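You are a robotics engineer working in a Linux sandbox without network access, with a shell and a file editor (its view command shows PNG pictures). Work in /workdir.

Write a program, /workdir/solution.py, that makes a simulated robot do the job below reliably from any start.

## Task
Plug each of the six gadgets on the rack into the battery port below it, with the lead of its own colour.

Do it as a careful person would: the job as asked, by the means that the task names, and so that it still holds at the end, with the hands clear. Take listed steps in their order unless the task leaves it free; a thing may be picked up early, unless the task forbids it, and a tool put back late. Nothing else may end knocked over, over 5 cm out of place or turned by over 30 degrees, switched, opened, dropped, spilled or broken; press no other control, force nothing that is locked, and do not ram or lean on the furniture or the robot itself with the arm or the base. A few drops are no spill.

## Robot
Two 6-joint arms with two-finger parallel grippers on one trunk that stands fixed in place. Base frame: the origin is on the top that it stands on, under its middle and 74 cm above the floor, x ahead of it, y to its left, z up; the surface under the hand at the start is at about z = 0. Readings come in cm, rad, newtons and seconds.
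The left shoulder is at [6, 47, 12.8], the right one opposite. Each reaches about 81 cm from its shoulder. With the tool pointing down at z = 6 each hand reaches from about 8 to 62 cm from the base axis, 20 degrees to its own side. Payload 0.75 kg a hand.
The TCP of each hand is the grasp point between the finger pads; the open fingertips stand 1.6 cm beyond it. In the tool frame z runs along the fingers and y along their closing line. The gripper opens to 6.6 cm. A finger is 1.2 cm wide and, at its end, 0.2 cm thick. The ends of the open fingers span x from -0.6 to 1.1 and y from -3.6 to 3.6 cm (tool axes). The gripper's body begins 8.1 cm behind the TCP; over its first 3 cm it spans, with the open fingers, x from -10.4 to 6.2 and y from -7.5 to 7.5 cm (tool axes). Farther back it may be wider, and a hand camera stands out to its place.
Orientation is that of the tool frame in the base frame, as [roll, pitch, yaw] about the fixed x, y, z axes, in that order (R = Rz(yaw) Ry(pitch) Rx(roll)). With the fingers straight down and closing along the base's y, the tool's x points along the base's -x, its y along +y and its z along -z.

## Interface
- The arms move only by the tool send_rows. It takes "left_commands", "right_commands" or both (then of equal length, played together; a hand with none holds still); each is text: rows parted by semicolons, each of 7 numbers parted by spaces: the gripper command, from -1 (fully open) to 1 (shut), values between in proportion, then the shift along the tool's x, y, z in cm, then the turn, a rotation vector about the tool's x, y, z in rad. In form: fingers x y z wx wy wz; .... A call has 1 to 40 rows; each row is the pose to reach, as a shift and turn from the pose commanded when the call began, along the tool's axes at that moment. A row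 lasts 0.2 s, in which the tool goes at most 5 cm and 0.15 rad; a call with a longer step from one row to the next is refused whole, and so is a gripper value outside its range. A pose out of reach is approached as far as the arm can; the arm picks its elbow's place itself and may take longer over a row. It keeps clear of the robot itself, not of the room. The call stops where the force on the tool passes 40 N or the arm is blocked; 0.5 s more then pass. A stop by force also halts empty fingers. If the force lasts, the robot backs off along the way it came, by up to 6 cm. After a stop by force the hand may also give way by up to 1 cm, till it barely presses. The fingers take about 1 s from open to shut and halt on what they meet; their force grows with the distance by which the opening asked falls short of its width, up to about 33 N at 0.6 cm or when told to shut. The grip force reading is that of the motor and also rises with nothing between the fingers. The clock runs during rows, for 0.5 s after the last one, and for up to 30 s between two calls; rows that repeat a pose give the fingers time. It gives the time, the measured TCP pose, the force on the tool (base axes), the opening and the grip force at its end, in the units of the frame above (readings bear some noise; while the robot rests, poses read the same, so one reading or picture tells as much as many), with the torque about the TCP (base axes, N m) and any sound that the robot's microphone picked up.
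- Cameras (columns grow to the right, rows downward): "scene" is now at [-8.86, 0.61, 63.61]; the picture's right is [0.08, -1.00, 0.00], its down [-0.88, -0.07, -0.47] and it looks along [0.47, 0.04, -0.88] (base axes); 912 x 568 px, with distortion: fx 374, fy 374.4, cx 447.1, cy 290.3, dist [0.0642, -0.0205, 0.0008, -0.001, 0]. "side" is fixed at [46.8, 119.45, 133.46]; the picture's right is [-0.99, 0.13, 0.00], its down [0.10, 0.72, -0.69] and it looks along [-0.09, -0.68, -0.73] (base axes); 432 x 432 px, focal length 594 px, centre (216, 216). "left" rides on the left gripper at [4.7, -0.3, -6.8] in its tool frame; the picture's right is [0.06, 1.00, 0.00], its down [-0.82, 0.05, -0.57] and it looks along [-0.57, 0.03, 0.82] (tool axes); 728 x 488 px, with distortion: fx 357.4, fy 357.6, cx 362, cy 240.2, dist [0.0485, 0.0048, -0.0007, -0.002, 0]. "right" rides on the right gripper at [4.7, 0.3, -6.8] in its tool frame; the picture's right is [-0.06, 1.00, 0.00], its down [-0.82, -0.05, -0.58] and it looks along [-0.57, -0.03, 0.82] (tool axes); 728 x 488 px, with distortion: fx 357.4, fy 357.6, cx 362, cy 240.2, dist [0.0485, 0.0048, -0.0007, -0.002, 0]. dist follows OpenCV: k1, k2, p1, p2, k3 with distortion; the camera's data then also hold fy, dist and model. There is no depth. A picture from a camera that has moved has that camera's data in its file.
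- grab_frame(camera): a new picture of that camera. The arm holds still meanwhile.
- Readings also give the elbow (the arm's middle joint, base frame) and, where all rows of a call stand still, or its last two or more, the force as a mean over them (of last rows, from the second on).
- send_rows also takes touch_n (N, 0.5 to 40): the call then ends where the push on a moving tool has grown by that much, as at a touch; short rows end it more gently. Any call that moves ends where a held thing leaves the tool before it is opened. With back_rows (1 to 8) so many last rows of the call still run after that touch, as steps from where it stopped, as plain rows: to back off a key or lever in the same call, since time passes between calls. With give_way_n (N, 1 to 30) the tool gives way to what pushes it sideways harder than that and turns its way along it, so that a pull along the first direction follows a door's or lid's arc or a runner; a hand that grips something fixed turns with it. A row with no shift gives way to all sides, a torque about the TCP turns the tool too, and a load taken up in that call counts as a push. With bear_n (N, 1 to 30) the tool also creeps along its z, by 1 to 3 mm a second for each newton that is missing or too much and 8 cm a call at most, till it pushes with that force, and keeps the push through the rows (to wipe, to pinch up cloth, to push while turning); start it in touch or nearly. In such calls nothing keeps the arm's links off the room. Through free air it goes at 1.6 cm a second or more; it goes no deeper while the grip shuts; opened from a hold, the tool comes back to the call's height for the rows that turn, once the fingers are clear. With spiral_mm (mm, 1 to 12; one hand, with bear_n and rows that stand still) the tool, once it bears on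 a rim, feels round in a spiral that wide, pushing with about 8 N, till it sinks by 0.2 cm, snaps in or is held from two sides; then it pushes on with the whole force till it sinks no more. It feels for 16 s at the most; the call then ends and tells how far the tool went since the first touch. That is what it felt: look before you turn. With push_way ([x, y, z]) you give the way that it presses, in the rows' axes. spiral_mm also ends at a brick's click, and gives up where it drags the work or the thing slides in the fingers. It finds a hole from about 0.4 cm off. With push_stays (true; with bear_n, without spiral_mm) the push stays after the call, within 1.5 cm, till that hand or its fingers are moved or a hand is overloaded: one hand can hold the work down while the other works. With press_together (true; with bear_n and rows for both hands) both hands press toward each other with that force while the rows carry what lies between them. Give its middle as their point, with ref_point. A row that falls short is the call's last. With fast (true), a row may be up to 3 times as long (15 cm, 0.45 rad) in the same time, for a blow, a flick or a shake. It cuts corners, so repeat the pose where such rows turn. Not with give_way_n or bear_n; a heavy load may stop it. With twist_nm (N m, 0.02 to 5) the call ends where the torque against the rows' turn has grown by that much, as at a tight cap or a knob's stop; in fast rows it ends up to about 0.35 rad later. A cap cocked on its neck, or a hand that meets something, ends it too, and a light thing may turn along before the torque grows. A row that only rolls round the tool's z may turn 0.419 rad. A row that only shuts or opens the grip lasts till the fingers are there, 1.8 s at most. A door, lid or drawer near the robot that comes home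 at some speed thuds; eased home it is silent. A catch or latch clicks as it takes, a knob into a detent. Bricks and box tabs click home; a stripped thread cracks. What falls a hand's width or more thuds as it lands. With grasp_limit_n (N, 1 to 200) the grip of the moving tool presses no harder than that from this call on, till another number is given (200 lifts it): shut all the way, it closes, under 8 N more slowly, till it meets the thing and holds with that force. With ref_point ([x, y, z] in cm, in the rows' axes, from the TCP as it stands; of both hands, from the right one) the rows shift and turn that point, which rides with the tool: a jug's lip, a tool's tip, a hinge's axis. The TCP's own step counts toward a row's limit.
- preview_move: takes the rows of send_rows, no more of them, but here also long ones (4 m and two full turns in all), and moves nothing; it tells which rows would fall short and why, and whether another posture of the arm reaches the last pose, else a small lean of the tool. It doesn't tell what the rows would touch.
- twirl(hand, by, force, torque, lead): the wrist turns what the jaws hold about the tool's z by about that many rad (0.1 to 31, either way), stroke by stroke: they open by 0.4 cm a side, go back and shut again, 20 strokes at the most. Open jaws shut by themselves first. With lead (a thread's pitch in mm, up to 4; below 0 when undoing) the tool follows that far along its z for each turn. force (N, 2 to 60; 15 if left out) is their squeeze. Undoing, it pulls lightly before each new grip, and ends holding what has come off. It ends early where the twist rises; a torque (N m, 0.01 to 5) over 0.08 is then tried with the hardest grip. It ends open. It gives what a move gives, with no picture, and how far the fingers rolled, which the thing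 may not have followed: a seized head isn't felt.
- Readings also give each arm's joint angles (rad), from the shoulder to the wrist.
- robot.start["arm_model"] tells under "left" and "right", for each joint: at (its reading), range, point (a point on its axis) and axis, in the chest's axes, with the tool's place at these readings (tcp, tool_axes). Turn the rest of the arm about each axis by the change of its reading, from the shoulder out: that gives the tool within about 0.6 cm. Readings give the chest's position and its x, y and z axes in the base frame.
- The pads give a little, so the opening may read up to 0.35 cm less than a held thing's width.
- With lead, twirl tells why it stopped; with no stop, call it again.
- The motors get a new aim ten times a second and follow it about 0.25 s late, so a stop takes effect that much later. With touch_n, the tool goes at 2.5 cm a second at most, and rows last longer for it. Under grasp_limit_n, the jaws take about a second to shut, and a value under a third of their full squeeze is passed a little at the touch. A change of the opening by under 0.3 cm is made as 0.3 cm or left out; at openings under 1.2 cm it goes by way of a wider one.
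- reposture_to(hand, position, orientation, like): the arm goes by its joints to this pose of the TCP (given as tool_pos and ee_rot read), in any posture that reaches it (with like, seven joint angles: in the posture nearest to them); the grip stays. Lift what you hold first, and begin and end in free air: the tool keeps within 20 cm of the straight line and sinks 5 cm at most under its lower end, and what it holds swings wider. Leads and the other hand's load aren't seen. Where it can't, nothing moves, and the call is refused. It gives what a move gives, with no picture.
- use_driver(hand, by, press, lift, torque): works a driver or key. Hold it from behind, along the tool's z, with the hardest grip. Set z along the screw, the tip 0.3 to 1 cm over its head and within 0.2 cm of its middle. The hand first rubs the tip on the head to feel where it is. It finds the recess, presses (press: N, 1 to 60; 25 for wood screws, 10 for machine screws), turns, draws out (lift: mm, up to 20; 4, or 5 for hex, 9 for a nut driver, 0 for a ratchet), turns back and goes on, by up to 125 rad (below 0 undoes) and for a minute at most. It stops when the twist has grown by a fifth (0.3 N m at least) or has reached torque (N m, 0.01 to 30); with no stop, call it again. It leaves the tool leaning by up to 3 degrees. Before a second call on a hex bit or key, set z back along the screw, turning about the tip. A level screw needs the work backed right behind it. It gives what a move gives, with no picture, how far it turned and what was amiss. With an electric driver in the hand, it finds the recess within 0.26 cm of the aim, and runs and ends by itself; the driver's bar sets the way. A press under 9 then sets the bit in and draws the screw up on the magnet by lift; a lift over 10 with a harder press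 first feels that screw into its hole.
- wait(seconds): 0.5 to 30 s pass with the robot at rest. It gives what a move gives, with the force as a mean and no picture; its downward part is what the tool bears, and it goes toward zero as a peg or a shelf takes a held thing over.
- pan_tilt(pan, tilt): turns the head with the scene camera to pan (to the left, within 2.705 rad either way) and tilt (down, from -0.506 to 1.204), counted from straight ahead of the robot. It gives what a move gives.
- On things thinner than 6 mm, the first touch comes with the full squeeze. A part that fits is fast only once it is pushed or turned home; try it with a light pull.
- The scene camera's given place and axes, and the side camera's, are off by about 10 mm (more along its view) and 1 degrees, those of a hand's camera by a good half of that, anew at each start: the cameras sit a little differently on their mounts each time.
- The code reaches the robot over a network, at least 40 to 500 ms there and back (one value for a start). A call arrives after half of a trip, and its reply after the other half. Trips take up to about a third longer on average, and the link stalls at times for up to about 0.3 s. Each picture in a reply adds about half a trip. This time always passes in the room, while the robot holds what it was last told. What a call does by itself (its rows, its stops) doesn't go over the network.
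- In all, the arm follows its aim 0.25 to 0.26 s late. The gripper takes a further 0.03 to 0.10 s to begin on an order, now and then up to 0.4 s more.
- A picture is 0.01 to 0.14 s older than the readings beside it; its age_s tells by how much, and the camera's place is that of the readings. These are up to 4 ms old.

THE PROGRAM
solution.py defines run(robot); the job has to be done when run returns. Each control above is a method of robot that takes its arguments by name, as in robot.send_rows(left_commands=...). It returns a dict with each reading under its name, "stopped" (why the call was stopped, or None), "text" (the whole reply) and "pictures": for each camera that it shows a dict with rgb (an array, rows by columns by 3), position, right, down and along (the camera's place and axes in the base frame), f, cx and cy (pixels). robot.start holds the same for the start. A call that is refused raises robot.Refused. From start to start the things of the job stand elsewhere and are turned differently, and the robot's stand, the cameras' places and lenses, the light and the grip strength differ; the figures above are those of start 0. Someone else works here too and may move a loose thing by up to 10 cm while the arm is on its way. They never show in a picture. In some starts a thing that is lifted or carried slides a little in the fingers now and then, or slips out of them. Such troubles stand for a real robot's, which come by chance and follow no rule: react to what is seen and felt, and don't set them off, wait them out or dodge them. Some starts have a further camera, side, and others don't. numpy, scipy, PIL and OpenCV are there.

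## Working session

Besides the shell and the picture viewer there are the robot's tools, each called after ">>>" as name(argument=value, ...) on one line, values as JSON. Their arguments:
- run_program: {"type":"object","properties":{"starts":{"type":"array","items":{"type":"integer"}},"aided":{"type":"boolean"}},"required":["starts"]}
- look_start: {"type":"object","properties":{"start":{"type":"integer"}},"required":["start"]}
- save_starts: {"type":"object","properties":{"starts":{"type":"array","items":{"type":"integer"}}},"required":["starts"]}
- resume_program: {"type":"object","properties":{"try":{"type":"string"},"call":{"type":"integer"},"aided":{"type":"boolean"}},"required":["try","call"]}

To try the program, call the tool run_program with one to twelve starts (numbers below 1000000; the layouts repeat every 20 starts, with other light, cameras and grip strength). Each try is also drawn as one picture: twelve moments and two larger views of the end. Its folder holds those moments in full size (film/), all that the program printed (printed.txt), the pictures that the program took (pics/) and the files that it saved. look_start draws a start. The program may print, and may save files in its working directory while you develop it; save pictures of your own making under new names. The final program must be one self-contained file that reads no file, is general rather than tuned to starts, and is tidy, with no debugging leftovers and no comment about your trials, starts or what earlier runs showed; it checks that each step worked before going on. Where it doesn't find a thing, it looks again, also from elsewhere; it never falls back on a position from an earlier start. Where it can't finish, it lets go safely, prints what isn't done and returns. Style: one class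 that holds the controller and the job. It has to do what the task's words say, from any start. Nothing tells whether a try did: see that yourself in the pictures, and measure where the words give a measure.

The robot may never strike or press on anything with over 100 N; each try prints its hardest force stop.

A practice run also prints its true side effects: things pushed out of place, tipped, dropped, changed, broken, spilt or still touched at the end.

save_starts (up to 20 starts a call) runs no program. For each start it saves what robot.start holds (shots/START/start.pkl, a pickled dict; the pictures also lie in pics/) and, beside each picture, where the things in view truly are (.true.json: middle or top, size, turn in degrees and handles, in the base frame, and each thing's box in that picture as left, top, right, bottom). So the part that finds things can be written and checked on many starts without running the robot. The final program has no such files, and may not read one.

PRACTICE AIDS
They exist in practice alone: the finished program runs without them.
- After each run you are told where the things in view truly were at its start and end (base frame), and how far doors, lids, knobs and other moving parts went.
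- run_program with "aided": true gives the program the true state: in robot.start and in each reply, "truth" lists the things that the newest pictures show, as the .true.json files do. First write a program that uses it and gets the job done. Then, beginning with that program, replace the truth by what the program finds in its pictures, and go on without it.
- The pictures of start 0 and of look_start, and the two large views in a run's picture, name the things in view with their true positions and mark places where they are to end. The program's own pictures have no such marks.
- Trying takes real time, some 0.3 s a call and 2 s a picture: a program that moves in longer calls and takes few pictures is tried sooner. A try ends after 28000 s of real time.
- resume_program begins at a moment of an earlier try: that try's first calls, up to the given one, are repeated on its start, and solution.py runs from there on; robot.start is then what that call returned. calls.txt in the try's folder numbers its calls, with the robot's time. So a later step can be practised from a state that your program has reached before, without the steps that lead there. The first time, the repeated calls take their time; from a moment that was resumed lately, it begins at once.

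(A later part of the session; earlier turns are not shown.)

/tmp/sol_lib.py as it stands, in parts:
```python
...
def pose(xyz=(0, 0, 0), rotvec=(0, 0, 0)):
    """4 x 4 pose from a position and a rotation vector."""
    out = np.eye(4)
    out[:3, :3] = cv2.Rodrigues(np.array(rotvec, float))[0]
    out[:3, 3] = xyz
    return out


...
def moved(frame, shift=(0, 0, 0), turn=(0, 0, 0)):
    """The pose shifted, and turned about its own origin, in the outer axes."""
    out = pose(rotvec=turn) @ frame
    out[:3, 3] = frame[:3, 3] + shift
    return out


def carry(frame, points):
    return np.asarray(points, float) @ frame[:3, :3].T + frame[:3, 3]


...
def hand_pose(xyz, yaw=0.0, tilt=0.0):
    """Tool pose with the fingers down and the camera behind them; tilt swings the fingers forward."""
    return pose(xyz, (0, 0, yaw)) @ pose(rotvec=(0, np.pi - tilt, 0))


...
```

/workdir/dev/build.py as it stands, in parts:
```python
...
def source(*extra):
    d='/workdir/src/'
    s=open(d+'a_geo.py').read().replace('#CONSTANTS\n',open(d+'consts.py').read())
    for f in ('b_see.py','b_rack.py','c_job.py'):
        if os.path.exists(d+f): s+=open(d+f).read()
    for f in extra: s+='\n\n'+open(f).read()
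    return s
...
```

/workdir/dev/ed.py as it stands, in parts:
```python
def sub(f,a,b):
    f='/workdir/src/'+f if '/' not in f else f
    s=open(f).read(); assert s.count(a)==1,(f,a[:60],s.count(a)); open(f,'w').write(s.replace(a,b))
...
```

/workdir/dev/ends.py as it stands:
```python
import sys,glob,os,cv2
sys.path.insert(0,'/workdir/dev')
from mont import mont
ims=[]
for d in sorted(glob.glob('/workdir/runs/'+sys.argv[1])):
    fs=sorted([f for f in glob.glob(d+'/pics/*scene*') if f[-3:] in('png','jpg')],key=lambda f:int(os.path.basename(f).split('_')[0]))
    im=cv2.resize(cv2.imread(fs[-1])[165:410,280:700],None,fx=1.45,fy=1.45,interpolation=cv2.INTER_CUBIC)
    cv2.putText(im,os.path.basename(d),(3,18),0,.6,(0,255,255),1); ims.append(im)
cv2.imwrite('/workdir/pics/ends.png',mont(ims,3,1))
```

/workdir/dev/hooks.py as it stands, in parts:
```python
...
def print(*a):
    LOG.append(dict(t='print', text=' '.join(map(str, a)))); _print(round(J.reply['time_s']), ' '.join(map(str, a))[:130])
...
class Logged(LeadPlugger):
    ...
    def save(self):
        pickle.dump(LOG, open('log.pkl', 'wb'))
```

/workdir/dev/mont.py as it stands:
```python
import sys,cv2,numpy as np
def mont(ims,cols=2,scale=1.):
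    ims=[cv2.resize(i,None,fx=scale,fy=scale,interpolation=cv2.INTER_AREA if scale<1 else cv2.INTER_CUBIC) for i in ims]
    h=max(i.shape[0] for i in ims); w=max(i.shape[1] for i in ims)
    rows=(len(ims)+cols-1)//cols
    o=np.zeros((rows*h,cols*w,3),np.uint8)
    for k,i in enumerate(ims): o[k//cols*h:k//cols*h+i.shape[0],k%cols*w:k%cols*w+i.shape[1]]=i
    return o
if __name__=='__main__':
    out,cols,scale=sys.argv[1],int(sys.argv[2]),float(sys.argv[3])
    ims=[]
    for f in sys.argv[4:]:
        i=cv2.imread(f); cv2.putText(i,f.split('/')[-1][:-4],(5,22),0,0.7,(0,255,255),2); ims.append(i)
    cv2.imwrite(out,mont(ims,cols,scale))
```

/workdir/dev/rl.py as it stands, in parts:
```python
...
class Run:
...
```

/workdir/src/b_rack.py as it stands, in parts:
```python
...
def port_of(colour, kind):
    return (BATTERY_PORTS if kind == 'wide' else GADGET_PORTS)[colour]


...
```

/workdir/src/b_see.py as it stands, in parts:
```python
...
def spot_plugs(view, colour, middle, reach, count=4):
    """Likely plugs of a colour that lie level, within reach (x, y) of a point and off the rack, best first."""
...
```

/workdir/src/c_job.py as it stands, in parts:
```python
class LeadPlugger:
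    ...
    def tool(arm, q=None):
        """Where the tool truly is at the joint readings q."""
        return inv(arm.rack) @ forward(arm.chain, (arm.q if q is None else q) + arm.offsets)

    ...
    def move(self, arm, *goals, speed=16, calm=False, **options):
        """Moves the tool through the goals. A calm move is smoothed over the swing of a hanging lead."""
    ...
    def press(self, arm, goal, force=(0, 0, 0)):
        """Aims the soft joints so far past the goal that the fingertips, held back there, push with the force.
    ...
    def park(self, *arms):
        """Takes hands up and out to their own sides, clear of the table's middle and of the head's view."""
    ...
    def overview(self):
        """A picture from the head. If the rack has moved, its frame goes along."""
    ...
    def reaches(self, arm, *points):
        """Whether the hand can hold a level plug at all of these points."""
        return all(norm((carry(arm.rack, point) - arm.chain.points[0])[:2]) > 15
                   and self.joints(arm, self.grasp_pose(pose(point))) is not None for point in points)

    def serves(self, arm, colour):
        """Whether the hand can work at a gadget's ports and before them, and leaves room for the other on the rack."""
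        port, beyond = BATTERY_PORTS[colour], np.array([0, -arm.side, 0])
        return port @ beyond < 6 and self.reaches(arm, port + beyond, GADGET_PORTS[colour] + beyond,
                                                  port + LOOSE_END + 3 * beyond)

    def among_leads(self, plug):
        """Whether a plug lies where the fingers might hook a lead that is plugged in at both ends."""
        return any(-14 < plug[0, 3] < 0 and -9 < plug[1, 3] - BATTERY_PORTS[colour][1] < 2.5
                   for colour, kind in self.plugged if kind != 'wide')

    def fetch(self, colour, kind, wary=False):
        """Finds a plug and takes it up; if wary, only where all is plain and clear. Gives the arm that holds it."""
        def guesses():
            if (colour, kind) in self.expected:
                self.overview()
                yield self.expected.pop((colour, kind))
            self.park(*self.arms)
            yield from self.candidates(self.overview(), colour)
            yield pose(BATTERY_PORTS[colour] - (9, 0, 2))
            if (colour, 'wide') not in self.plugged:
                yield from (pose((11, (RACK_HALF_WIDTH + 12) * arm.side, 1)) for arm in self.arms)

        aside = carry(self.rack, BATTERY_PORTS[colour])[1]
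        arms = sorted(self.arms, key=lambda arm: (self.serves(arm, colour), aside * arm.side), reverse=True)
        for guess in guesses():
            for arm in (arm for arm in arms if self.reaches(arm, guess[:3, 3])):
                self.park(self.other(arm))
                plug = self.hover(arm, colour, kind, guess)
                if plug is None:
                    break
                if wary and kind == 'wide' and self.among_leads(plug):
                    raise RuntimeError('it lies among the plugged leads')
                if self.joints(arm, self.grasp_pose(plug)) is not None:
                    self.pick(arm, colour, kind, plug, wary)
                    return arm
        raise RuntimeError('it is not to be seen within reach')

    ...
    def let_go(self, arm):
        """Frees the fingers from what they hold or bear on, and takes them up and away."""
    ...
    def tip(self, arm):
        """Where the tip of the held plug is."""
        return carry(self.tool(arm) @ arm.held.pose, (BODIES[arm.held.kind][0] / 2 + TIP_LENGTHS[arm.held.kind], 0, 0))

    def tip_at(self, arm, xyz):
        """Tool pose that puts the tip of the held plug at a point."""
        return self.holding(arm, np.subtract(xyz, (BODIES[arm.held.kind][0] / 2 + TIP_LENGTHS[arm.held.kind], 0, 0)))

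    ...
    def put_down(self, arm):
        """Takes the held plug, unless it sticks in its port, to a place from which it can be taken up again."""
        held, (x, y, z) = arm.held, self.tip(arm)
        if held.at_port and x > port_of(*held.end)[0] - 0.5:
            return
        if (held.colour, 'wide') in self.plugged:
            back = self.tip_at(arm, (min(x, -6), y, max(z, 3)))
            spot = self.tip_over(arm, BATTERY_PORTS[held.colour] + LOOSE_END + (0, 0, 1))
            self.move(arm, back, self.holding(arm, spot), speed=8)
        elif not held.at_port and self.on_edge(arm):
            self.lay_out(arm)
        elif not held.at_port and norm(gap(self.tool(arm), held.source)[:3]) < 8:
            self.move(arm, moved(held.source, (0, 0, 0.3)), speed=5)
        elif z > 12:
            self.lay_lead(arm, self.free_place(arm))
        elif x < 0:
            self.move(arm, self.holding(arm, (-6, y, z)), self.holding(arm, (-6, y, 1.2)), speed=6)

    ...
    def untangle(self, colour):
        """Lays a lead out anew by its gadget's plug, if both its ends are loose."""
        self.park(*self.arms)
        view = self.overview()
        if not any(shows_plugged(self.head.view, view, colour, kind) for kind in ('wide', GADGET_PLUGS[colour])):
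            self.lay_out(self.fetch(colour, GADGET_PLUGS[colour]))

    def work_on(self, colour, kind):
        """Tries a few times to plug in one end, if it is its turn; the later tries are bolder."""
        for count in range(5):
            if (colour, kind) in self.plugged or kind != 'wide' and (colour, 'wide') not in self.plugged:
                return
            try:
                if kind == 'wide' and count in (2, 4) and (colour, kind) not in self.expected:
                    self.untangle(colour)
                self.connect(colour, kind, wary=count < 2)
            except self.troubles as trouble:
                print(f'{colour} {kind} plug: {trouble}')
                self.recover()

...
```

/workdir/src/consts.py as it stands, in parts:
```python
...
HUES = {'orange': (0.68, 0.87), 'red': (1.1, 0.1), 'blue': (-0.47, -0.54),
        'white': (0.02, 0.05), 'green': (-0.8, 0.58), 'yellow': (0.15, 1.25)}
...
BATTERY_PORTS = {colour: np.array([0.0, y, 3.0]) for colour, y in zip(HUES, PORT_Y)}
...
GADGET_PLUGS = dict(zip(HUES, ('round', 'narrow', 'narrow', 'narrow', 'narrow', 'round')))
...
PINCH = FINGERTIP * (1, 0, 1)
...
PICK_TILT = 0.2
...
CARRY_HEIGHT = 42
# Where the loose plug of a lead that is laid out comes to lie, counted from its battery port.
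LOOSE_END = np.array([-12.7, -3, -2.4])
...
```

>>> run_program(starts=[88008,296,302,278,315,5235,5230,3003,5239,5228], aided=true)

```text
start 88008: the program ran to its end; ended at 1055 s after 567 calls; force stops 0; side effects: none; picture: runs/039_start88008/film.png
truly, at the start (base frame, cm): orange lead middle [33.6, 28.3, 0.9]; orange wide plug middle [47.3, 29.8, 1.2], turned -88.0 degrees; orange round plug middle [39.8, 26.8, 1.2], turned -88.0 degrees; red lead middle [33.4, -36.8, 0.9]; red wide plug middle [47.0, -34.4, 1.2], turned -85.0 degrees; red narrow plug middle [39.6, -37.9, 1.2], turned -85.0 degrees; blue lead middle [33.2, 40.6, 0.9]; blue wide plug middle [47.0, 42.0, 1.2], turned -88.0 degrees; blue narrow plug middle [39.3, 39.0, 1.2], turned -88.0 degrees; white lead middle [34.0, -42.8, 0.9]; white wide plug middle [47.6, -40.5, 1.2], turned -85.0 degrees; white narrow plug middle [40.1, -44.0, 1.2], turned -85.0 degrees; green lead middle [33.4, 34.5, 0.9]; green wide plug middle [47.1, 35.9, 1.2], turned -88.0 degrees; green narrow plug middle [39.5, 32.9, 1.2], turned -88.0 degrees; yellow lead middle [32.8, -30.7, 0.9]
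truly, at the end (base frame, cm): orange lead middle [25.0, 13.0, 4.4]; orange wide plug middle [31.4, 16.2, 3.0], turned -89.0 degrees; orange round plug middle [35.3, 16.4, 8.9], turned -88.0 degrees; red lead middle [25.1, 6.7, 3.6]; red wide plug middle [31.7, 9.8, 3.0], turned -89.0 degrees; red narrow plug middle [35.4, 9.8, 7.9], turned -84.0 degrees; blue lead middle [26.6, -3.0, 2.3]; blue wide plug middle [32.1, 2.2, 3.0], turned -89.0 degrees; blue narrow plug middle [35.6, 1.4, 7.1], turned -64.0 degrees; white lead middle [25.9, -8.4, 4.1]; white wide plug middle [32.4, -5.1, 3.0], turned -89.0 degrees; white narrow plug middle [36.1, -5.2, 8.1], turned -85.0 degrees; green lead middle [26.4, -15.7, 3.5]; green wide plug middle [32.7, -12.4, 3.0], turned -90.0 degrees; green narrow plug middle [36.4, -12.5, 7.9], turned -84.0 degrees; yellow lead middle [26.7, -23.1, 4.2]
682 blue narrow plug: LET GO at depth 0.20
699 blue narrow plug: it is not to be seen within reach
712 blue narrow plug: it is not to be seen within reach
724 blue narrow plug: it is not to be seen within reach
737 blue narrow plug: it is not to be seen within reach
928 blue narrow plug: it has moved
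940 blue narrow plug: it is not to be seen within reach
952 blue narrow plug: it is not to be seen within reach
965 blue narrow plug: it is not to be seen within reach
978 blue narrow plug: it is not to be seen within reach
995 blue narrow plug: it has moved
1008 blue narrow plug: it is not to be seen within reach
1020 blue narrow plug: it is not to be seen within reach
1033 blue narrow plug: it is not to be seen within reach
1049 blue narrow plug: it has moved
1055 Not plugged in: blue narrow plug

start 296: the program ran to its end; ended at 1153 s after 650 calls; force stops 0; side effects: none; picture: runs/039_start296/film.png
truly, at the start (base frame, cm): orange lead middle [35.8, 28.0, 0.9]; orange wide plug middle [49.3, 30.8, 1.2], turned -83.0 degrees; orange round plug middle [42.1, 27.1, 1.2], turned -83.0 degrees; red lead middle [34.5, -36.8, 0.9]; red wide plug middle [48.2, -35.3, 1.2], turned -89.0 degrees; red narrow plug middle [40.6, -38.3, 1.2], turned -88.0 degrees; blue lead middle [34.2, 40.1, 0.9]; blue wide plug middle [47.7, 42.9, 1.2], turned -83.0 degrees; blue narrow plug middle [40.4, 39.1, 1.2], turned -83.0 degrees; white lead middle [34.7, -42.8, 0.9]; white wide plug middle [48.4, -41.4, 1.2], turned -89.0 degrees; white narrow plug middle [40.7, -44.4, 1.2], turned -88.0 degrees; green lead middle [35.0, 34.1, 0.9]; green wide plug middle [48.5, 36.9, 1.2], turned -83.0 degrees; green narrow plug middle [41.2, 33.1, 1.2], turned -83.0 degrees; yellow lead middle [34.4, -30.7, 0.9]
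truly, at the end (base frame, cm): orange lead middle [27.9, 13.6, 4.3]; orange wide plug middle [34.4, 16.7, 3.0], turned -91.0 degrees; orange round plug middle [38.2, 16.8, 8.8], turned -89.0 degrees; red lead middle [27.9, 7.5, 3.7]; red wide plug middle [34.5, 10.3, 3.0], turned -92.0 degrees; red narrow plug middle [38.2, 10.3, 7.9], turned -87.0 degrees; blue lead middle [28.2, -0.6, 3.6]; blue wide plug middle [34.7, 2.7, 3.0], turned -92.0 degrees; blue narrow plug middle [38.4, 2.5, 7.9], turned -80.0 degrees; white lead middle [28.4, -7.8, 3.9]; white wide plug middle [34.9, -4.6, 3.0], turned -90.0 degrees; white narrow plug middle [38.6, -4.8, 8.1], turned -84.0 degrees; green lead middle [28.7, -15.1, 3.6]; green wide plug middle [35.1, -11.9, 3.0], turned -91.0 degrees; green narrow plug middle [38.8, -12.1, 7.9], turned -86.0 degrees; yellow lead middle [29.7, -25.5, 2.3]
282 yellow round plug: LET GO at depth 0.28
308 yellow round plug: it has moved
328 yellow round plug: it has moved
344 yellow round plug: it has moved
358 yellow round plug: it has moved
968 yellow round plug: it is not to be seen within reach
988 yellow round plug: it is not to be seen within reach
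1008 yellow round plug: it is not to be seen within reach
1028 yellow round plug: it is not to be seen within reach
1048 yellow round plug: it is not to be seen within reach
1069 yellow round plug: it is not to be seen within reach
1090 yellow round plug: it is not to be seen within reach
1109 yellow round plug: it is not to be seen within reach
1129 yellow round plug: it is not to be seen within reach
1148 yellow round plug: it is not to be seen within reach
1152 Not plugged in: yellow round plug

start 302: the program ran to its end; ended at 1277 s after 604 calls; force stops 0; side effects: none; picture: runs/039_start302/film.png
truly, at the start (base frame, cm): orange lead middle [33.8, 17.7, 0.9]; orange wide plug middle [47.4, 19.7, 1.2], turned -86.0 degrees; orange round plug middle [40.1, 16.4, 1.2], turned -86.0 degrees; red lead middle [31.2, -46.0, 0.9]; red wide plug middle [45.0, -45.8, 1.2], turned -94.0 degrees; red narrow plug middle [37.1, -48.1, 1.2], turned -94.0 degrees; blue lead middle [33.0, 29.9, 0.9]; blue wide plug middle [46.6, 31.8, 1.2], turned -86.0 degrees; blue narrow plug middle [39.1, 28.5, 1.2], turned -86.0 degrees; white lead middle [30.8, -52.0, 0.9]; white wide plug middle [44.6, -51.9, 1.2], turned -94.0 degrees; white narrow plug middle [36.7, -54.2, 1.2], turned -94.0 degrees; green lead middle [33.4, 23.8, 0.9]; green wide plug middle [47.0, 25.8, 1.2], turned -86.0 degrees; green narrow plug middle [39.5, 22.5, 1.2], turned -86.0 degrees; yellow lead middle [31.7, -39.9, 0.9]
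truly, at the end (base frame, cm): orange lead middle [26.4, 2.6, 4.1]; orange wide plug middle [32.7, 5.9, 3.0], turned -87.0 degrees; orange round plug middle [36.5, 6.1, 8.8], turned -86.0 degrees; red lead middle [26.8, -3.8, 3.7]; red wide plug middle [33.1, -0.4, 3.0], turned -87.0 degrees; red narrow plug middle [36.8, -0.2, 7.9], turned -84.0 degrees; blue lead middle [27.7, -11.9, 3.4]; blue wide plug middle [33.6, -8.0, 3.0], turned -88.0 degrees; blue narrow plug middle [37.3, -8.0, 7.9], turned -82.0 degrees; white lead middle [29.0, -20.9, 2.3]; white wide plug middle [34.1, -15.4, 3.0], turned -86.0 degrees; white narrow plug middle [37.6, -16.0, 7.3], turned -61.0 degrees; green lead middle [28.7, -26.5, 3.3]; green wide plug middle [34.6, -22.6, 3.0], turned -88.0 degrees; green narrow plug middle [38.3, -22.7, 7.9], turned -79.0 degrees; yellow lead middle [28.8, -33.4, 4.2]
483 white narrow plug: LET GO at depth 0.10
504 white narrow plug: it is not to be seen within reach
530 white narrow plug: it is not to be seen within reach
556 white narrow plug: it is not to be seen within reach
581 white narrow plug: it is not to be seen within reach
1071 white narrow plug: the fingers shut to 0.03 cm on it
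1092 white narrow plug: it has moved
1110 white narrow plug: it is not to be seen within reach
1136 white narrow plug: it has moved
1164 white narrow plug: it has moved
1183 white narrow plug: it is not to be seen within reach
1202 white narrow plug: it is not to be seen within reach
1222 white narrow plug: it has moved
1247 white narrow plug: it has moved
1272 white narrow plug: it has moved
1276 Not plugged in: white narrow plug

start 278: the program ran to its end; ended at 1089 s after 598 calls; force stops 0; side effects: none; picture: runs/039_start278/film.png
truly, at the start (base frame, cm): orange lead middle [34.2, 27.8, 0.9]; orange wide plug middle [48.0, 28.0, 1.2], turned -94.0 degrees; orange round plug middle [40.2, 25.7, 1.2], turned -94.0 degrees; red lead middle [32.4, -36.5, 0.9]; red wide plug middle [46.0, -34.5, 1.2], turned -86.0 degrees; red narrow plug middle [38.5, -37.8, 1.2], turned -86.0 degrees; blue lead middle [34.9, 40.0, 0.9]; blue wide plug middle [48.7, 40.2, 1.2], turned -94.0 degrees; blue narrow plug middle [40.8, 37.9, 1.2], turned -94.0 degrees; white lead middle [32.8, -42.5, 0.9]; white wide plug middle [46.4, -40.5, 1.2], turned -86.0 degrees; white narrow plug middle [38.9, -43.9, 1.2], turned -86.0 degrees; green lead middle [34.6, 34.0, 0.9]; green wide plug middle [48.3, 34.1, 1.2], turned -94.0 degrees; green narrow plug middle [40.5, 31.8, 1.2], turned -94.0 degrees; yellow lead middle [32.0, -30.4, 0.9]
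truly, at the end (base frame, cm): orange lead middle [28.0, 12.7, 4.2]; orange wide plug middle [34.5, 15.7, 3.0], turned -90.0 degrees; orange round plug middle [38.4, 15.7, 8.8], turned -90.0 degrees; red lead middle [27.8, 6.6, 3.7]; red wide plug middle [34.6, 9.3, 3.0], turned -92.0 degrees; red narrow plug middle [38.2, 9.3, 7.9], turned -87.0 degrees; blue lead middle [28.2, -1.3, 3.8]; blue wide plug middle [34.6, 1.6, 3.0], turned -91.0 degrees; blue narrow plug middle [38.3, 1.7, 7.9], turned -88.0 degrees; white lead middle [28.2, -8.7, 4.1]; white wide plug middle [34.7, -5.7, 3.0], turned -91.0 degrees; white narrow plug middle [38.4, -5.8, 8.1], turned -86.0 degrees; green lead middle [28.4, -16.1, 3.6]; green wide plug middle [34.7, -12.9, 3.0], turned -92.0 degrees; green narrow plug middle [38.4, -13.1, 7.9], turned -87.0 degrees; yellow lead middle [29.1, -25.1, 2.2]
268 yellow round plug: LET GO at depth 0.36
284 yellow round plug: it has moved
304 yellow round plug: it has moved
318 yellow round plug: it has moved
337 yellow round plug: it is not to be seen within reach
944 yellow round plug: it has moved
961 yellow round plug: it has moved
973 yellow round plug: it has moved
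987 yellow round plug: it has moved
1008 yellow round plug: it is not to be seen within reach
1020 yellow round plug: it has moved
1035 yellow round plug: it has moved
1055 yellow round plug: it is not to be seen within reach
1068 yellow round plug: it has moved
1082 yellow round plug: it has moved
1088 Not plugged in: yellow round plug

start 315: the program ran to its end; ended at 1059 s after 609 calls; force stops 0; side effects: none; picture: runs/039_start315/film.png
truly, at the start (base frame, cm): orange lead middle [26.9, 18.5, 0.9]; orange wide plug middle [40.6, 19.4, 1.2], turned -91.0 degrees; orange round plug middle [33.0, 16.7, 1.2], turned -91.0 degrees; red lead middle [26.0, -47.1, 0.9]; red wide plug middle [39.7, -46.5, 1.2], turned -92.0 degrees; red narrow plug middle [31.9, -49.0, 1.2], turned -92.0 degrees; blue lead middle [27.0, 30.7, 0.9]; blue wide plug middle [40.8, 31.6, 1.2], turned -91.0 degrees; blue narrow plug middle [33.0, 28.9, 1.2], turned -91.0 degrees; white lead middle [25.7, -53.1, 0.9]; white wide plug middle [39.5, -52.6, 1.2], turned -92.0 degrees; white narrow plug middle [31.7, -55.1, 1.2], turned -92.0 degrees; green lead middle [27.0, 24.7, 0.9]; green wide plug middle [40.7, 25.5, 1.2], turned -91.0 degrees; green narrow plug middle [32.9, 22.8, 1.2], turned -91.0 degrees; yellow lead middle [26.2, -41.0, 0.9]
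truly, at the end (base frame, cm): orange lead middle [23.2, 5.6, 4.2]; orange wide plug middle [30.1, 7.8, 3.0], turned -98.0 degrees; orange round plug middle [33.8, 7.3, 8.8], turned -96.0 degrees; red lead middle [22.4, -0.7, 3.8]; red wide plug middle [29.4, 1.4, 3.0], turned -97.0 degrees; red narrow plug middle [33.0, 1.0, 7.9], turned -94.0 degrees; blue lead middle [22.3, -8.8, 3.1]; blue wide plug middle [28.5, -6.0, 3.0], turned -100.0 degrees; blue narrow plug middle [32.3, -6.7, 7.9], turned -95.0 degrees; white lead middle [21.4, -17.3, 2.3]; white wide plug middle [27.8, -13.4, 3.0], turned -98.0 degrees; white narrow plug middle [31.2, -14.9, 7.2], turned -70.0 degrees; green lead middle [20.6, -23.2, 3.1]; green wide plug middle [27.0, -20.6, 3.0], turned -98.0 degrees; green narrow plug middle [30.7, -21.3, 7.9], turned -92.0 degrees; yellow lead middle [19.5, -30.3, 4.2]
409 white narrow plug: LET GO at depth 0.17
429 white narrow plug: the left hand cannot reach [-1.1 -3.   9.6]
448 white narrow plug: the left hand cannot reach [-1.2 -3.   9.6]
466 white narrow plug: the left hand cannot reach [-1.2 -3.   9.6]
484 white narrow plug: the left hand cannot reach [-1.3 -3.   9.6]
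942 white narrow plug: it is not to be seen within reach
954 white narrow plug: it is not to be seen within reach
966 white narrow plug: it is not to be seen within reach
979 white narrow plug: it is not to be seen within reach
991 white narrow plug: it is not to be seen within reach
1004 white narrow plug: it is not to be seen within reach
1016 white narrow plug: it is not to be seen within reach
1029 white narrow plug: it is not to be seen within reach
1042 white narrow plug: it is not to be seen within reach
1054 white narrow plug: it is not to be seen within reach
1058 Not plugged in: white narrow plug

start 5235: the program ran to its end; ended at 1009 s after 597 calls; force stops 0; side effects: none; picture: runs/039_start5235/film.png
truly, at the start (base frame, cm): orange lead middle [26.9, 18.5, 0.9]; orange wide plug middle [40.6, 19.4, 1.2], turned -91.0 degrees; orange round plug middle [33.0, 16.7, 1.2], turned -91.0 degrees; red lead middle [26.0, -47.1, 0.9]; red wide plug middle [39.7, -46.5, 1.2], turned -92.0 degrees; red narrow plug middle [31.9, -49.0, 1.2], turned -92.0 degrees; blue lead middle [27.0, 30.7, 0.9]; blue wide plug middle [40.8, 31.6, 1.2], turned -91.0 degrees; blue narrow plug middle [33.0, 28.9, 1.2], turned -91.0 degrees; white lead middle [25.7, -53.1, 0.9]; white wide plug middle [39.5, -52.6, 1.2], turned -92.0 degrees; white narrow plug middle [31.7, -55.1, 1.2], turned -92.0 degrees; green lead middle [27.0, 24.7, 0.9]; green wide plug middle [40.7, 25.5, 1.2], turned -91.0 degrees; green narrow plug middle [32.9, 22.8, 1.2], turned -91.0 degrees; yellow lead middle [26.2, -41.0, 0.9]
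truly, at the end (base frame, cm): orange lead middle [23.2, 5.4, 4.1]; orange wide plug middle [30.0, 7.8, 3.0], turned -97.0 degrees; orange round plug middle [33.8, 7.2, 8.8], turned -95.0 degrees; red lead middle [22.4, -0.8, 3.7]; red wide plug middle [29.4, 1.4, 3.0], turned -97.0 degrees; red narrow plug middle [33.0, 0.9, 7.9], turned -93.0 degrees; blue lead middle [21.6, -8.2, 3.7]; blue wide plug middle [28.6, -6.2, 3.0], turned -97.0 degrees; blue narrow plug middle [32.2, -6.8, 7.9], turned -92.0 degrees; white lead middle [21.0, -15.5, 4.1]; white wide plug middle [27.8, -13.3, 3.0], turned -100.0 degrees; white narrow plug middle [31.5, -13.9, 8.1], turned -94.0 degrees; green lead middle [20.5, -24.2, 2.1]; green wide plug middle [27.0, -20.6, 3.0], turned -100.0 degrees; green narrow plug middle [30.3, -22.1, 7.0], turned -70.0 degrees; yellow lead middle [19.4, -30.3, 4.2]
333 green narrow plug: LET GO at depth 0.18
350 green narrow plug: it has moved
361 green narrow plug: it has moved
371 green narrow plug: it has moved
384 green narrow plug: it has moved
915 green narrow plug: it is not to be seen within reach
925 green narrow plug: it is not to be seen within reach
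935 green narrow plug: it is not to be seen within reach
946 green narrow plug: it has moved
955 green narrow plug: it is not to be seen within reach
965 green narrow plug: it is not to be seen within reach
975 green narrow plug: it is not to be seen within reach
985 green narrow plug: it is not to be seen within reach
996 green narrow plug: it has moved
1005 green narrow plug: it is not to be seen within reach
1009 Not plugged in: green narrow plug

start 5230: the program ran to its end; ended at 880 s after 482 calls; force stops 0; side effects: none; picture: runs/039_start5230/film.png
truly, at the start (base frame, cm): orange lead middle [31.5, 27.2, 0.9]; orange wide plug middle [45.2, 28.8, 1.2], turned -88.0 degrees; orange round plug middle [37.7, 25.7, 1.2], turned -88.0 degrees; red lead middle [35.5, -37.3, 0.9]; red wide plug middle [49.2, -36.6, 1.2], turned -92.0 degrees; red narrow plug middle [41.4, -39.2, 1.2], turned -91.0 degrees; blue lead middle [31.0, 39.4, 0.9]; blue wide plug middle [44.7, 41.0, 1.2], turned -88.0 degrees; blue narrow plug middle [37.1, 37.9, 1.2], turned -88.0 degrees; white lead middle [35.3, -43.4, 0.9]; white wide plug middle [49.1, -42.7, 1.2], turned -92.0 degrees; white narrow plug middle [41.3, -45.3, 1.2], turned -91.0 degrees; green lead middle [31.2, 33.3, 0.9]; green wide plug middle [44.9, 34.9, 1.2], turned -88.0 degrees; green narrow plug middle [37.3, 31.8, 1.2], turned -88.0 degrees; yellow lead middle [35.6, -31.2, 0.9]
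truly, at the end (base frame, cm): orange lead middle [22.2, 12.5, 4.4]; orange wide plug middle [28.5, 15.9, 3.0], turned -86.0 degrees; orange round plug middle [32.4, 16.2, 8.9], turned -85.0 degrees; red lead middle [22.6, 6.1, 3.7]; red wide plug middle [29.1, 9.5, 3.0], turned -86.0 degrees; red narrow plug middle [32.8, 9.8, 7.9], turned -82.0 degrees; blue lead middle [23.5, -1.5, 3.7]; blue wide plug middle [29.8, 1.9, 3.0], turned -86.0 degrees; blue narrow plug middle [33.5, 2.2, 7.9], turned -82.0 degrees; white lead middle [24.2, -8.9, 4.1]; white wide plug middle [30.4, -5.3, 3.0], turned -87.0 degrees; white narrow plug middle [34.1, -5.3, 8.1], turned -82.0 degrees; green lead middle [24.9, -16.3, 3.3]; green wide plug middle [31.1, -12.6, 3.0], turned -86.0 degrees; green narrow plug middle [34.7, -12.6, 7.9], turned -80.0 degrees; yellow lead middle [25.5, -23.5, 4.2]
155 yellow round plug: LET GO at depth 0.32
880 All six gadgets are plugged in.

start 3003: the program ran to its end; ended at 1249 s after 578 calls; force stops 0; side effects: none; picture: runs/039_start3003/film.png
truly, at the start (base frame, cm): orange lead middle [26.5, 30.6, 0.9]; orange wide plug middle [40.2, 32.4, 1.2], turned -87.0 degrees; orange round plug middle [32.8, 29.2, 1.2], turned -87.0 degrees; red lead middle [28.0, -32.1, 0.9]; red wide plug middle [41.8, -32.0, 1.2], turned -94.0 degrees; red narrow plug middle [33.9, -34.3, 1.2], turned -94.0 degrees; blue lead middle [25.9, 42.9, 0.9]; blue wide plug middle [39.6, 44.6, 1.2], turned -87.0 degrees; blue narrow plug middle [32.0, 41.4, 1.2], turned -87.0 degrees; white lead middle [27.6, -38.1, 0.9]; white wide plug middle [41.4, -38.1, 1.2], turned -94.0 degrees; white narrow plug middle [33.5, -40.3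, 1.2], turned -94.0 degrees; green lead middle [26.2, 36.8, 0.9]; green wide plug middle [39.9, 38.5, 1.2], turned -87.0 degrees; green narrow plug middle [32.3, 35.3, 1.2], turned -87.0 degrees; yellow lead middle [28.5, -26.0, 0.9]
truly, at the end (base frame, cm): orange lead middle [21.7, 17.7, 4.2]; orange wide plug middle [28.2, 20.6, 3.0], turned -91.0 degrees; orange round plug middle [32.1, 20.6, 8.8], turned -90.0 degrees; red lead middle [21.5, 11.5, 3.7]; red wide plug middle [28.2, 14.2, 3.0], turned -93.0 degrees; red narrow plug middle [32.0, 14.1, 7.9], turned -87.0 degrees; blue lead middle [22.2, 2.4, 2.2]; blue wide plug middle [28.3, 6.6, 3.0], turned -92.0 degrees; blue narrow plug middle [31.8, 5.8, 7.0], turned -65.0 degrees; white lead middle [21.8, -3.6, 4.2]; white wide plug middle [28.4, -0.7, 3.0], turned -91.0 degrees; white narrow plug middle [32.1, -0.8, 8.1], turned -88.0 degrees; green lead middle [22.2, -11.0, 3.2]; green wide plug middle [28.5, -8.1, 3.0], turned -91.0 degrees; green narrow plug middle [32.2, -8.2, 7.9], turned -87.0 degrees; yellow lead middle [22.1, -18.5, 4.2]
822 blue narrow plug: LET GO at depth 0.26
846 blue narrow plug: it has moved
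860 blue narrow plug: it is not to be seen within reach
876 blue narrow plug: it has moved
890 blue narrow plug: it is not to be seen within reach
1104 blue narrow plug: it has moved
1119 blue narrow plug: it is not to be seen within reach
1133 blue narrow plug: it is not to be seen within reach
1152 blue narrow plug: it has moved
1166 blue narrow plug: it is not to be seen within reach
1181 blue narrow plug: it is not to be seen within reach
1195 blue narrow plug: it is not to be seen within reach
1209 blue narrow plug: it is not to be seen within reach
1224 blue narrow plug: it is not to be seen within reach
1243 blue narrow plug: it has moved
1248 Not plugged in: blue narrow plug

start 5239: the program ran to its end; ended at 1049 s after 459 calls; force stops 0; side effects: none; picture: runs/039_start5239/film.png
truly, at the start (base frame, cm): orange lead middle [34.6, 23.7, 0.9]; orange wide plug middle [48.4, 24.9, 1.2], turned -89.0 degrees; orange round plug middle [40.8, 22.0, 1.2], turned -89.0 degrees; red lead middle [35.5, -41.4, 0.9]; red wide plug middle [49.3, -40.6, 1.2], turned -91.0 degrees; red narrow plug middle [41.5, -43.3, 1.2], turned -91.0 degrees; blue lead middle [34.5, 35.9, 0.9]; blue wide plug middle [48.2, 37.1, 1.2], turned -89.0 degrees; blue narrow plug middle [40.5, 34.2, 1.2], turned -89.0 degrees; white lead middle [35.4, -47.5, 0.9]; white wide plug middle [49.1, -46.7, 1.2], turned -91.0 degrees; white narrow plug middle [41.4, -49.4, 1.2], turned -91.0 degrees; green lead middle [34.6, 29.8, 0.9]; green wide plug middle [48.3, 31.0, 1.2], turned -89.0 degrees; green narrow plug middle [40.6, 28.1, 1.2], turned -89.0 degrees; yellow lead middle [35.7, -35.3, 0.9]
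truly, at the end (base frame, cm): orange lead middle [23.7, 8.7, 4.4]; orange wide plug middle [30.1, 11.8, 3.0], turned -89.0 degrees; orange round plug middle [34.1, 12.0, 8.9], turned -87.0 degrees; red lead middle [24.0, 2.3, 3.8]; red wide plug middle [30.6, 5.4, 3.0], turned -89.0 degrees; red narrow plug middle [34.3, 5.6, 7.9], turned -86.0 degrees; blue lead middle [24.7, -5.6, 3.8]; blue wide plug middle [31.0, -2.1, 3.0], turned -89.0 degrees; blue narrow plug middle [34.7, -2.1, 7.9], turned -85.0 degrees; white lead middle [24.9, -12.7, 4.0]; white wide plug middle [31.3, -9.4, 3.0], turned -91.0 degrees; white narrow plug middle [35.0, -9.5, 8.1], turned -85.0 degrees; green lead middle [25.4, -19.9, 3.6]; green wide plug middle [31.7, -16.7, 3.0], turned -91.0 degrees; green narrow plug middle [35.4, -16.8, 7.9], turned -85.0 degrees; yellow lead middle [25.7, -27.3, 4.3]
197 yellow round plug: LET GO at depth 0.43
1048 All six gadgets are plugged in.

start 5228: the program ran to its end; ended at 972 s after 551 calls; force stops 0; side effects: none; picture: runs/039_start5228/film.png
truly, at the start (base frame, cm): orange lead middle [33.6, 28.3, 0.9]; orange wide plug middle [47.3, 29.8, 1.2], turned -88.0 degrees; orange round plug middle [39.8, 26.8, 1.2], turned -88.0 degrees; red lead middle [33.4, -36.8, 0.9]; red wide plug middle [47.0, -34.4, 1.2], turned -85.0 degrees; red narrow plug middle [39.6, -37.9, 1.2], turned -85.0 degrees; blue lead middle [33.2, 40.6, 0.9]; blue wide plug middle [47.0, 42.0, 1.2], turned -88.0 degrees; blue narrow plug middle [39.3, 39.0, 1.2], turned -88.0 degrees; white lead middle [34.0, -42.8, 0.9]; white wide plug middle [47.6, -40.5, 1.2], turned -85.0 degrees; white narrow plug middle [40.1, -44.0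, 1.2], turned -85.0 degrees; green lead middle [33.4, 34.5, 0.9]; green wide plug middle [47.1, 35.9, 1.2], turned -88.0 degrees; green narrow plug middle [39.5, 32.9, 1.2], turned -88.0 degrees; yellow lead middle [32.8, -30.7, 0.9]
truly, at the end (base frame, cm): orange lead middle [25.1, 12.9, 4.4]; orange wide plug middle [31.5, 16.2, 3.0], turned -89.0 degrees; orange round plug middle [35.3, 16.3, 8.9], turned -87.0 degrees; red lead middle [24.5, 3.0, 1.8]; red wide plug middle [31.7, 9.8, 3.0], turned -89.0 degrees; red narrow plug middle [31.6, 7.2, 3.7], turned -37.0 degrees; blue lead middle [25.5, -0.9, 3.7]; blue wide plug middle [32.1, 2.2, 3.0], turned -89.0 degrees; blue narrow plug middle [35.8, 2.2, 7.9], turned -84.0 degrees; white lead middle [26.0, -8.3, 4.0]; white wide plug middle [32.4, -5.1, 3.0], turned -91.0 degrees; white narrow plug middle [36.1, -5.2, 8.1], turned -85.0 degrees; green lead middle [26.3, -15.6, 3.7]; green wide plug middle [32.7, -12.4, 3.0], turned -89.0 degrees; green narrow plug middle [36.4, -12.5, 7.9], turned -85.0 degrees; yellow lead middle [26.7, -23.1, 4.2]
683 red narrow plug: LET GO at depth 0.15
698 red narrow plug: it is not to be seen within reach
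708 red narrow plug: it is not to be seen within reach
719 red narrow plug: it is not to be seen within reach
729 red narrow plug: it is not to be seen within reach
871 red narrow plug: it is not to be seen within reach
882 red narrow plug: it is not to be seen within reach
892 red narrow plug: it is not to be seen within reach
902 red narrow plug: it is not to be seen within reach
913 red narrow plug: it is not to be seen within reach
926 red narrow plug: it is not to be seen within reach
936 red narrow plug: it is not to be seen within reach
947 red narrow plug: it is not to be seen within reach
957 red narrow plug: it is not to be seen within reach
967 red narrow plug: it is not to be seen within reach
972 Not plugged in: red narrow plug
```

```bash
cd /workdir
python3 dev/ends.py '039*'
```

```text
(no output)
```

View /workdir/pics/ends.png

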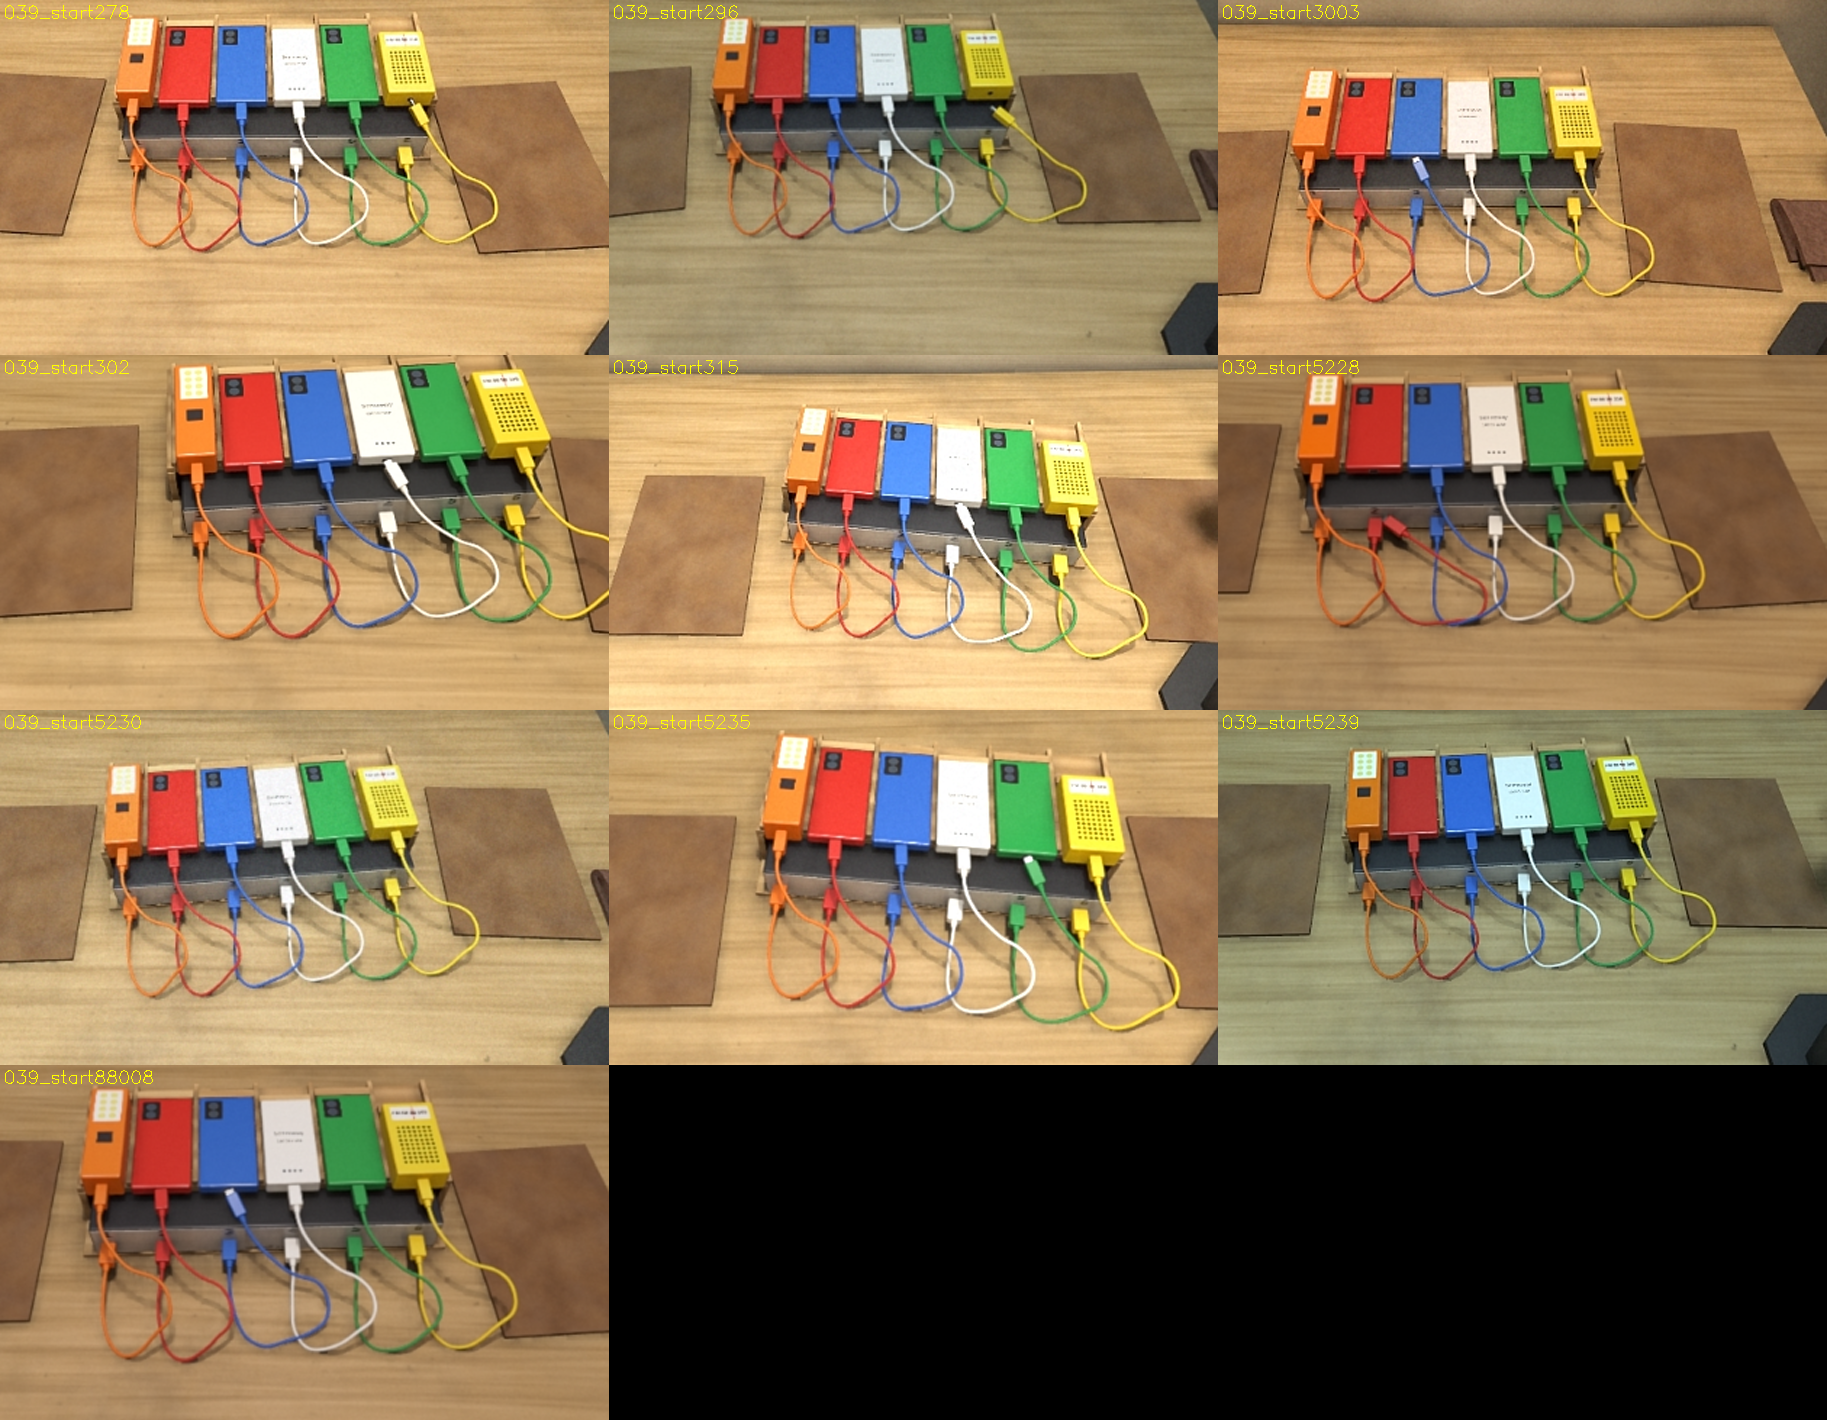

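```bash
cd /workdir/dev && python3 - <<'EOF'
from rl import *
for n in ('5230','5239'):
    R=Run('039_start'+n); k=[i for i,l in enumerate(R.L) if l['t']=='print'][0]
    print(n,[(l['by'],round(l['share'],2),l['pose'][:3,3].round(1).tolist()) for l in R.L[k:k+60] if l['t']=='fit' and l['by']!='check_held'][:7])
EOF
python3 - <<'EOF'
from ed import *
sub('c_job.py','''        aside = carry(self.rack, BATTERY_PORTS[colour])[1]
        arms = sorted(self.arms, key=lambda arm: (self.serves(arm, colour), aside * arm.side), reverse=True)
        for guess in guesses():
            for arm in (arm for arm in arms if self.reaches(arm, guess[:3, 3])):
''','''        for guess in guesses():
            for arm in (arm for arm in self.arms_for(colour) if self.reaches(arm, guess[:3, 3])):
''')
sub('c_job.py','''    def among_leads(self, plug):''','''    def arms_for(self, colour):
        """Both arms, first the one that is better placed for a gadget's ports."""
        aside = carry(self.rack, BATTERY_PORTS[colour])[1]
        return sorted(self.arms, key=lambda arm: (self.serves(arm, colour), aside * arm.side), reverse=True)

    def among_leads(self, plug):''')
sub('c_job.py','''        """Takes the held plug, unless it sticks in its port, to a place from which it can be taken up again."""
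        held, (x, y, z) = arm.held, self.tip(arm)
        if held.at_port and x > port_of(*held.end)[0] - 0.5:
            return
''','''        """Takes the held plug, unless it sticks fast in its port, to a place from which it can be taken up again."""
        held, (x, y, z) = arm.held, self.tip(arm)
        if held.at_port and x > port_of(*held.end)[0] - 0.5:
            x -= 2.5
            self.move(arm, self.tip_at(arm, (x, y, z)), speed=2.5, touch_n=22)
''')
sub('c_job.py','''    def work_on(self, colour, kind):''','''    def draw_out(self, colour):
        """Hooks the loop of a lead that is plugged into the battery alone, and draws its loose end off the rack."""
        self.park(*self.arms)
        port, arm = BATTERY_PORTS[colour], self.arms_for(colour)[0]
        self.expected[colour, GADGET_PLUGS[colour]] = pose(port + LOOSE_END)
        if any(found.score > 0.6 for found in spot_plugs(self.overview(), colour, port + LOOSE_END, (5, 6))):
            return
        farthest = max(-22, TRUNK_CLEARANCE - carry(self.rack, port)[0])
        start, end = (hand_pose((x, port[1] - 3, 0.05), 0, tilt) @ pose(-PINCH)
                      for x, tilt in ((-7, PICK_TILT), (farthest, -0.3)))
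        arm.opening = 0.3
        self.move(arm, moved(start, (0, 0, 15)), moved(start, (0, 0, 1.5)), speed=10)
        self.move(arm, start, end, speed=2.5, touch_n=22)
        self.move(arm, moved(end, (2.5, 0, 1)), moved(end, (5, 0, 14)), speed=8)

    def work_on(self, colour, kind):''')
sub('c_job.py','''                if kind == 'wide' and count in (2, 4) and (colour, kind) not in self.expected:
                    self.untangle(colour)
''','''                if count in (2, 4) and (colour, kind) not in self.expected:
                    (self.untangle if kind == 'wide' else self.draw_out)(colour)
''')
sub('consts.py','''# Where the loose plug of a lead''','''# How far ahead of the base's middle the fingertips stay, so that the hand is clear of the trunk.
TRUNK_CLEARANCE = 9
# Where the loose plug of a lead''')
EOF
cat > inject5.py <<'EOF'
class Halfway(Logged):
    """first two gadget plugs of the three rightmost: truly let go at the port; the third: only a failed step"""
    done = None
    def push_home(self, arm, port):
        if self.done is None: self.done = set(); self.k = int(abs(self.robot.start['left_tool_pos'][1] * 100)) % 3
        i = (list(HUES).index(arm.held.colour) + self.k) % 3
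        if (arm.held.kind != 'wide' and i < 2 or arm.held.end == ('blue', 'wide')) and arm.held.end not in self.done:
            self.done.add(arm.held.end); off = self.tip(arm) - port
            self.press(arm, pose(port) @ self.tip_at(arm, (max(off[0], 0) + 0.25, *off[1:] / 2)), (4, 0, 0)); self.press(arm, self.tool(arm))
            if arm.held.end not in self.plugged:
                if i == 0 and arm.held.kind != 'wide': self.let_go(arm); raise RuntimeError('LET GO')
                raise RuntimeError('HALT')
        return super().push_home(arm, port)
def run(robot):
    global J
    J = Halfway(robot)
    try: J.run()
    finally: J.save()
EOF
cd /workdir && python3 dev/build.py dev/hooks.py dev/inject5.py
```

```text
5230 [('fit_stuck', 0.0, [2.0, -17.5, 8.8]), ('hover', np.float64(0.98), [-3.0, -22.0, 0.5]), ('hover', 0.0, [-5.3, -25.5, 0.6]), ('hover', np.float64(0.3), [-3.7, -17.3, 0.6]), ('pick', np.float64(0.97), [-3.1, -22.1, 0.6]), ('fit_stuck', 0.0, [-1.7, -10.3, 3.0])]
5239 [('fit_stuck', 0.0, [2.0, -17.5, 8.8]), ('hover', np.float64(0.99), [-3.3, -21.6, 0.6]), ('hover', np.float64(0.28), [-3.7, -17.3, 0.6]), ('hover', np.float64(0.35), [-5.3, -25.8, 0.6]), ('hover', np.float64(0.32), [-6.6, -18.5, 0.6]), ('hover', np.float64(0.3), [-7.8, -27.1, 0.6]), ('pick', np.float64(0.92), [-3.3, -21.6, 0.6])]
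```

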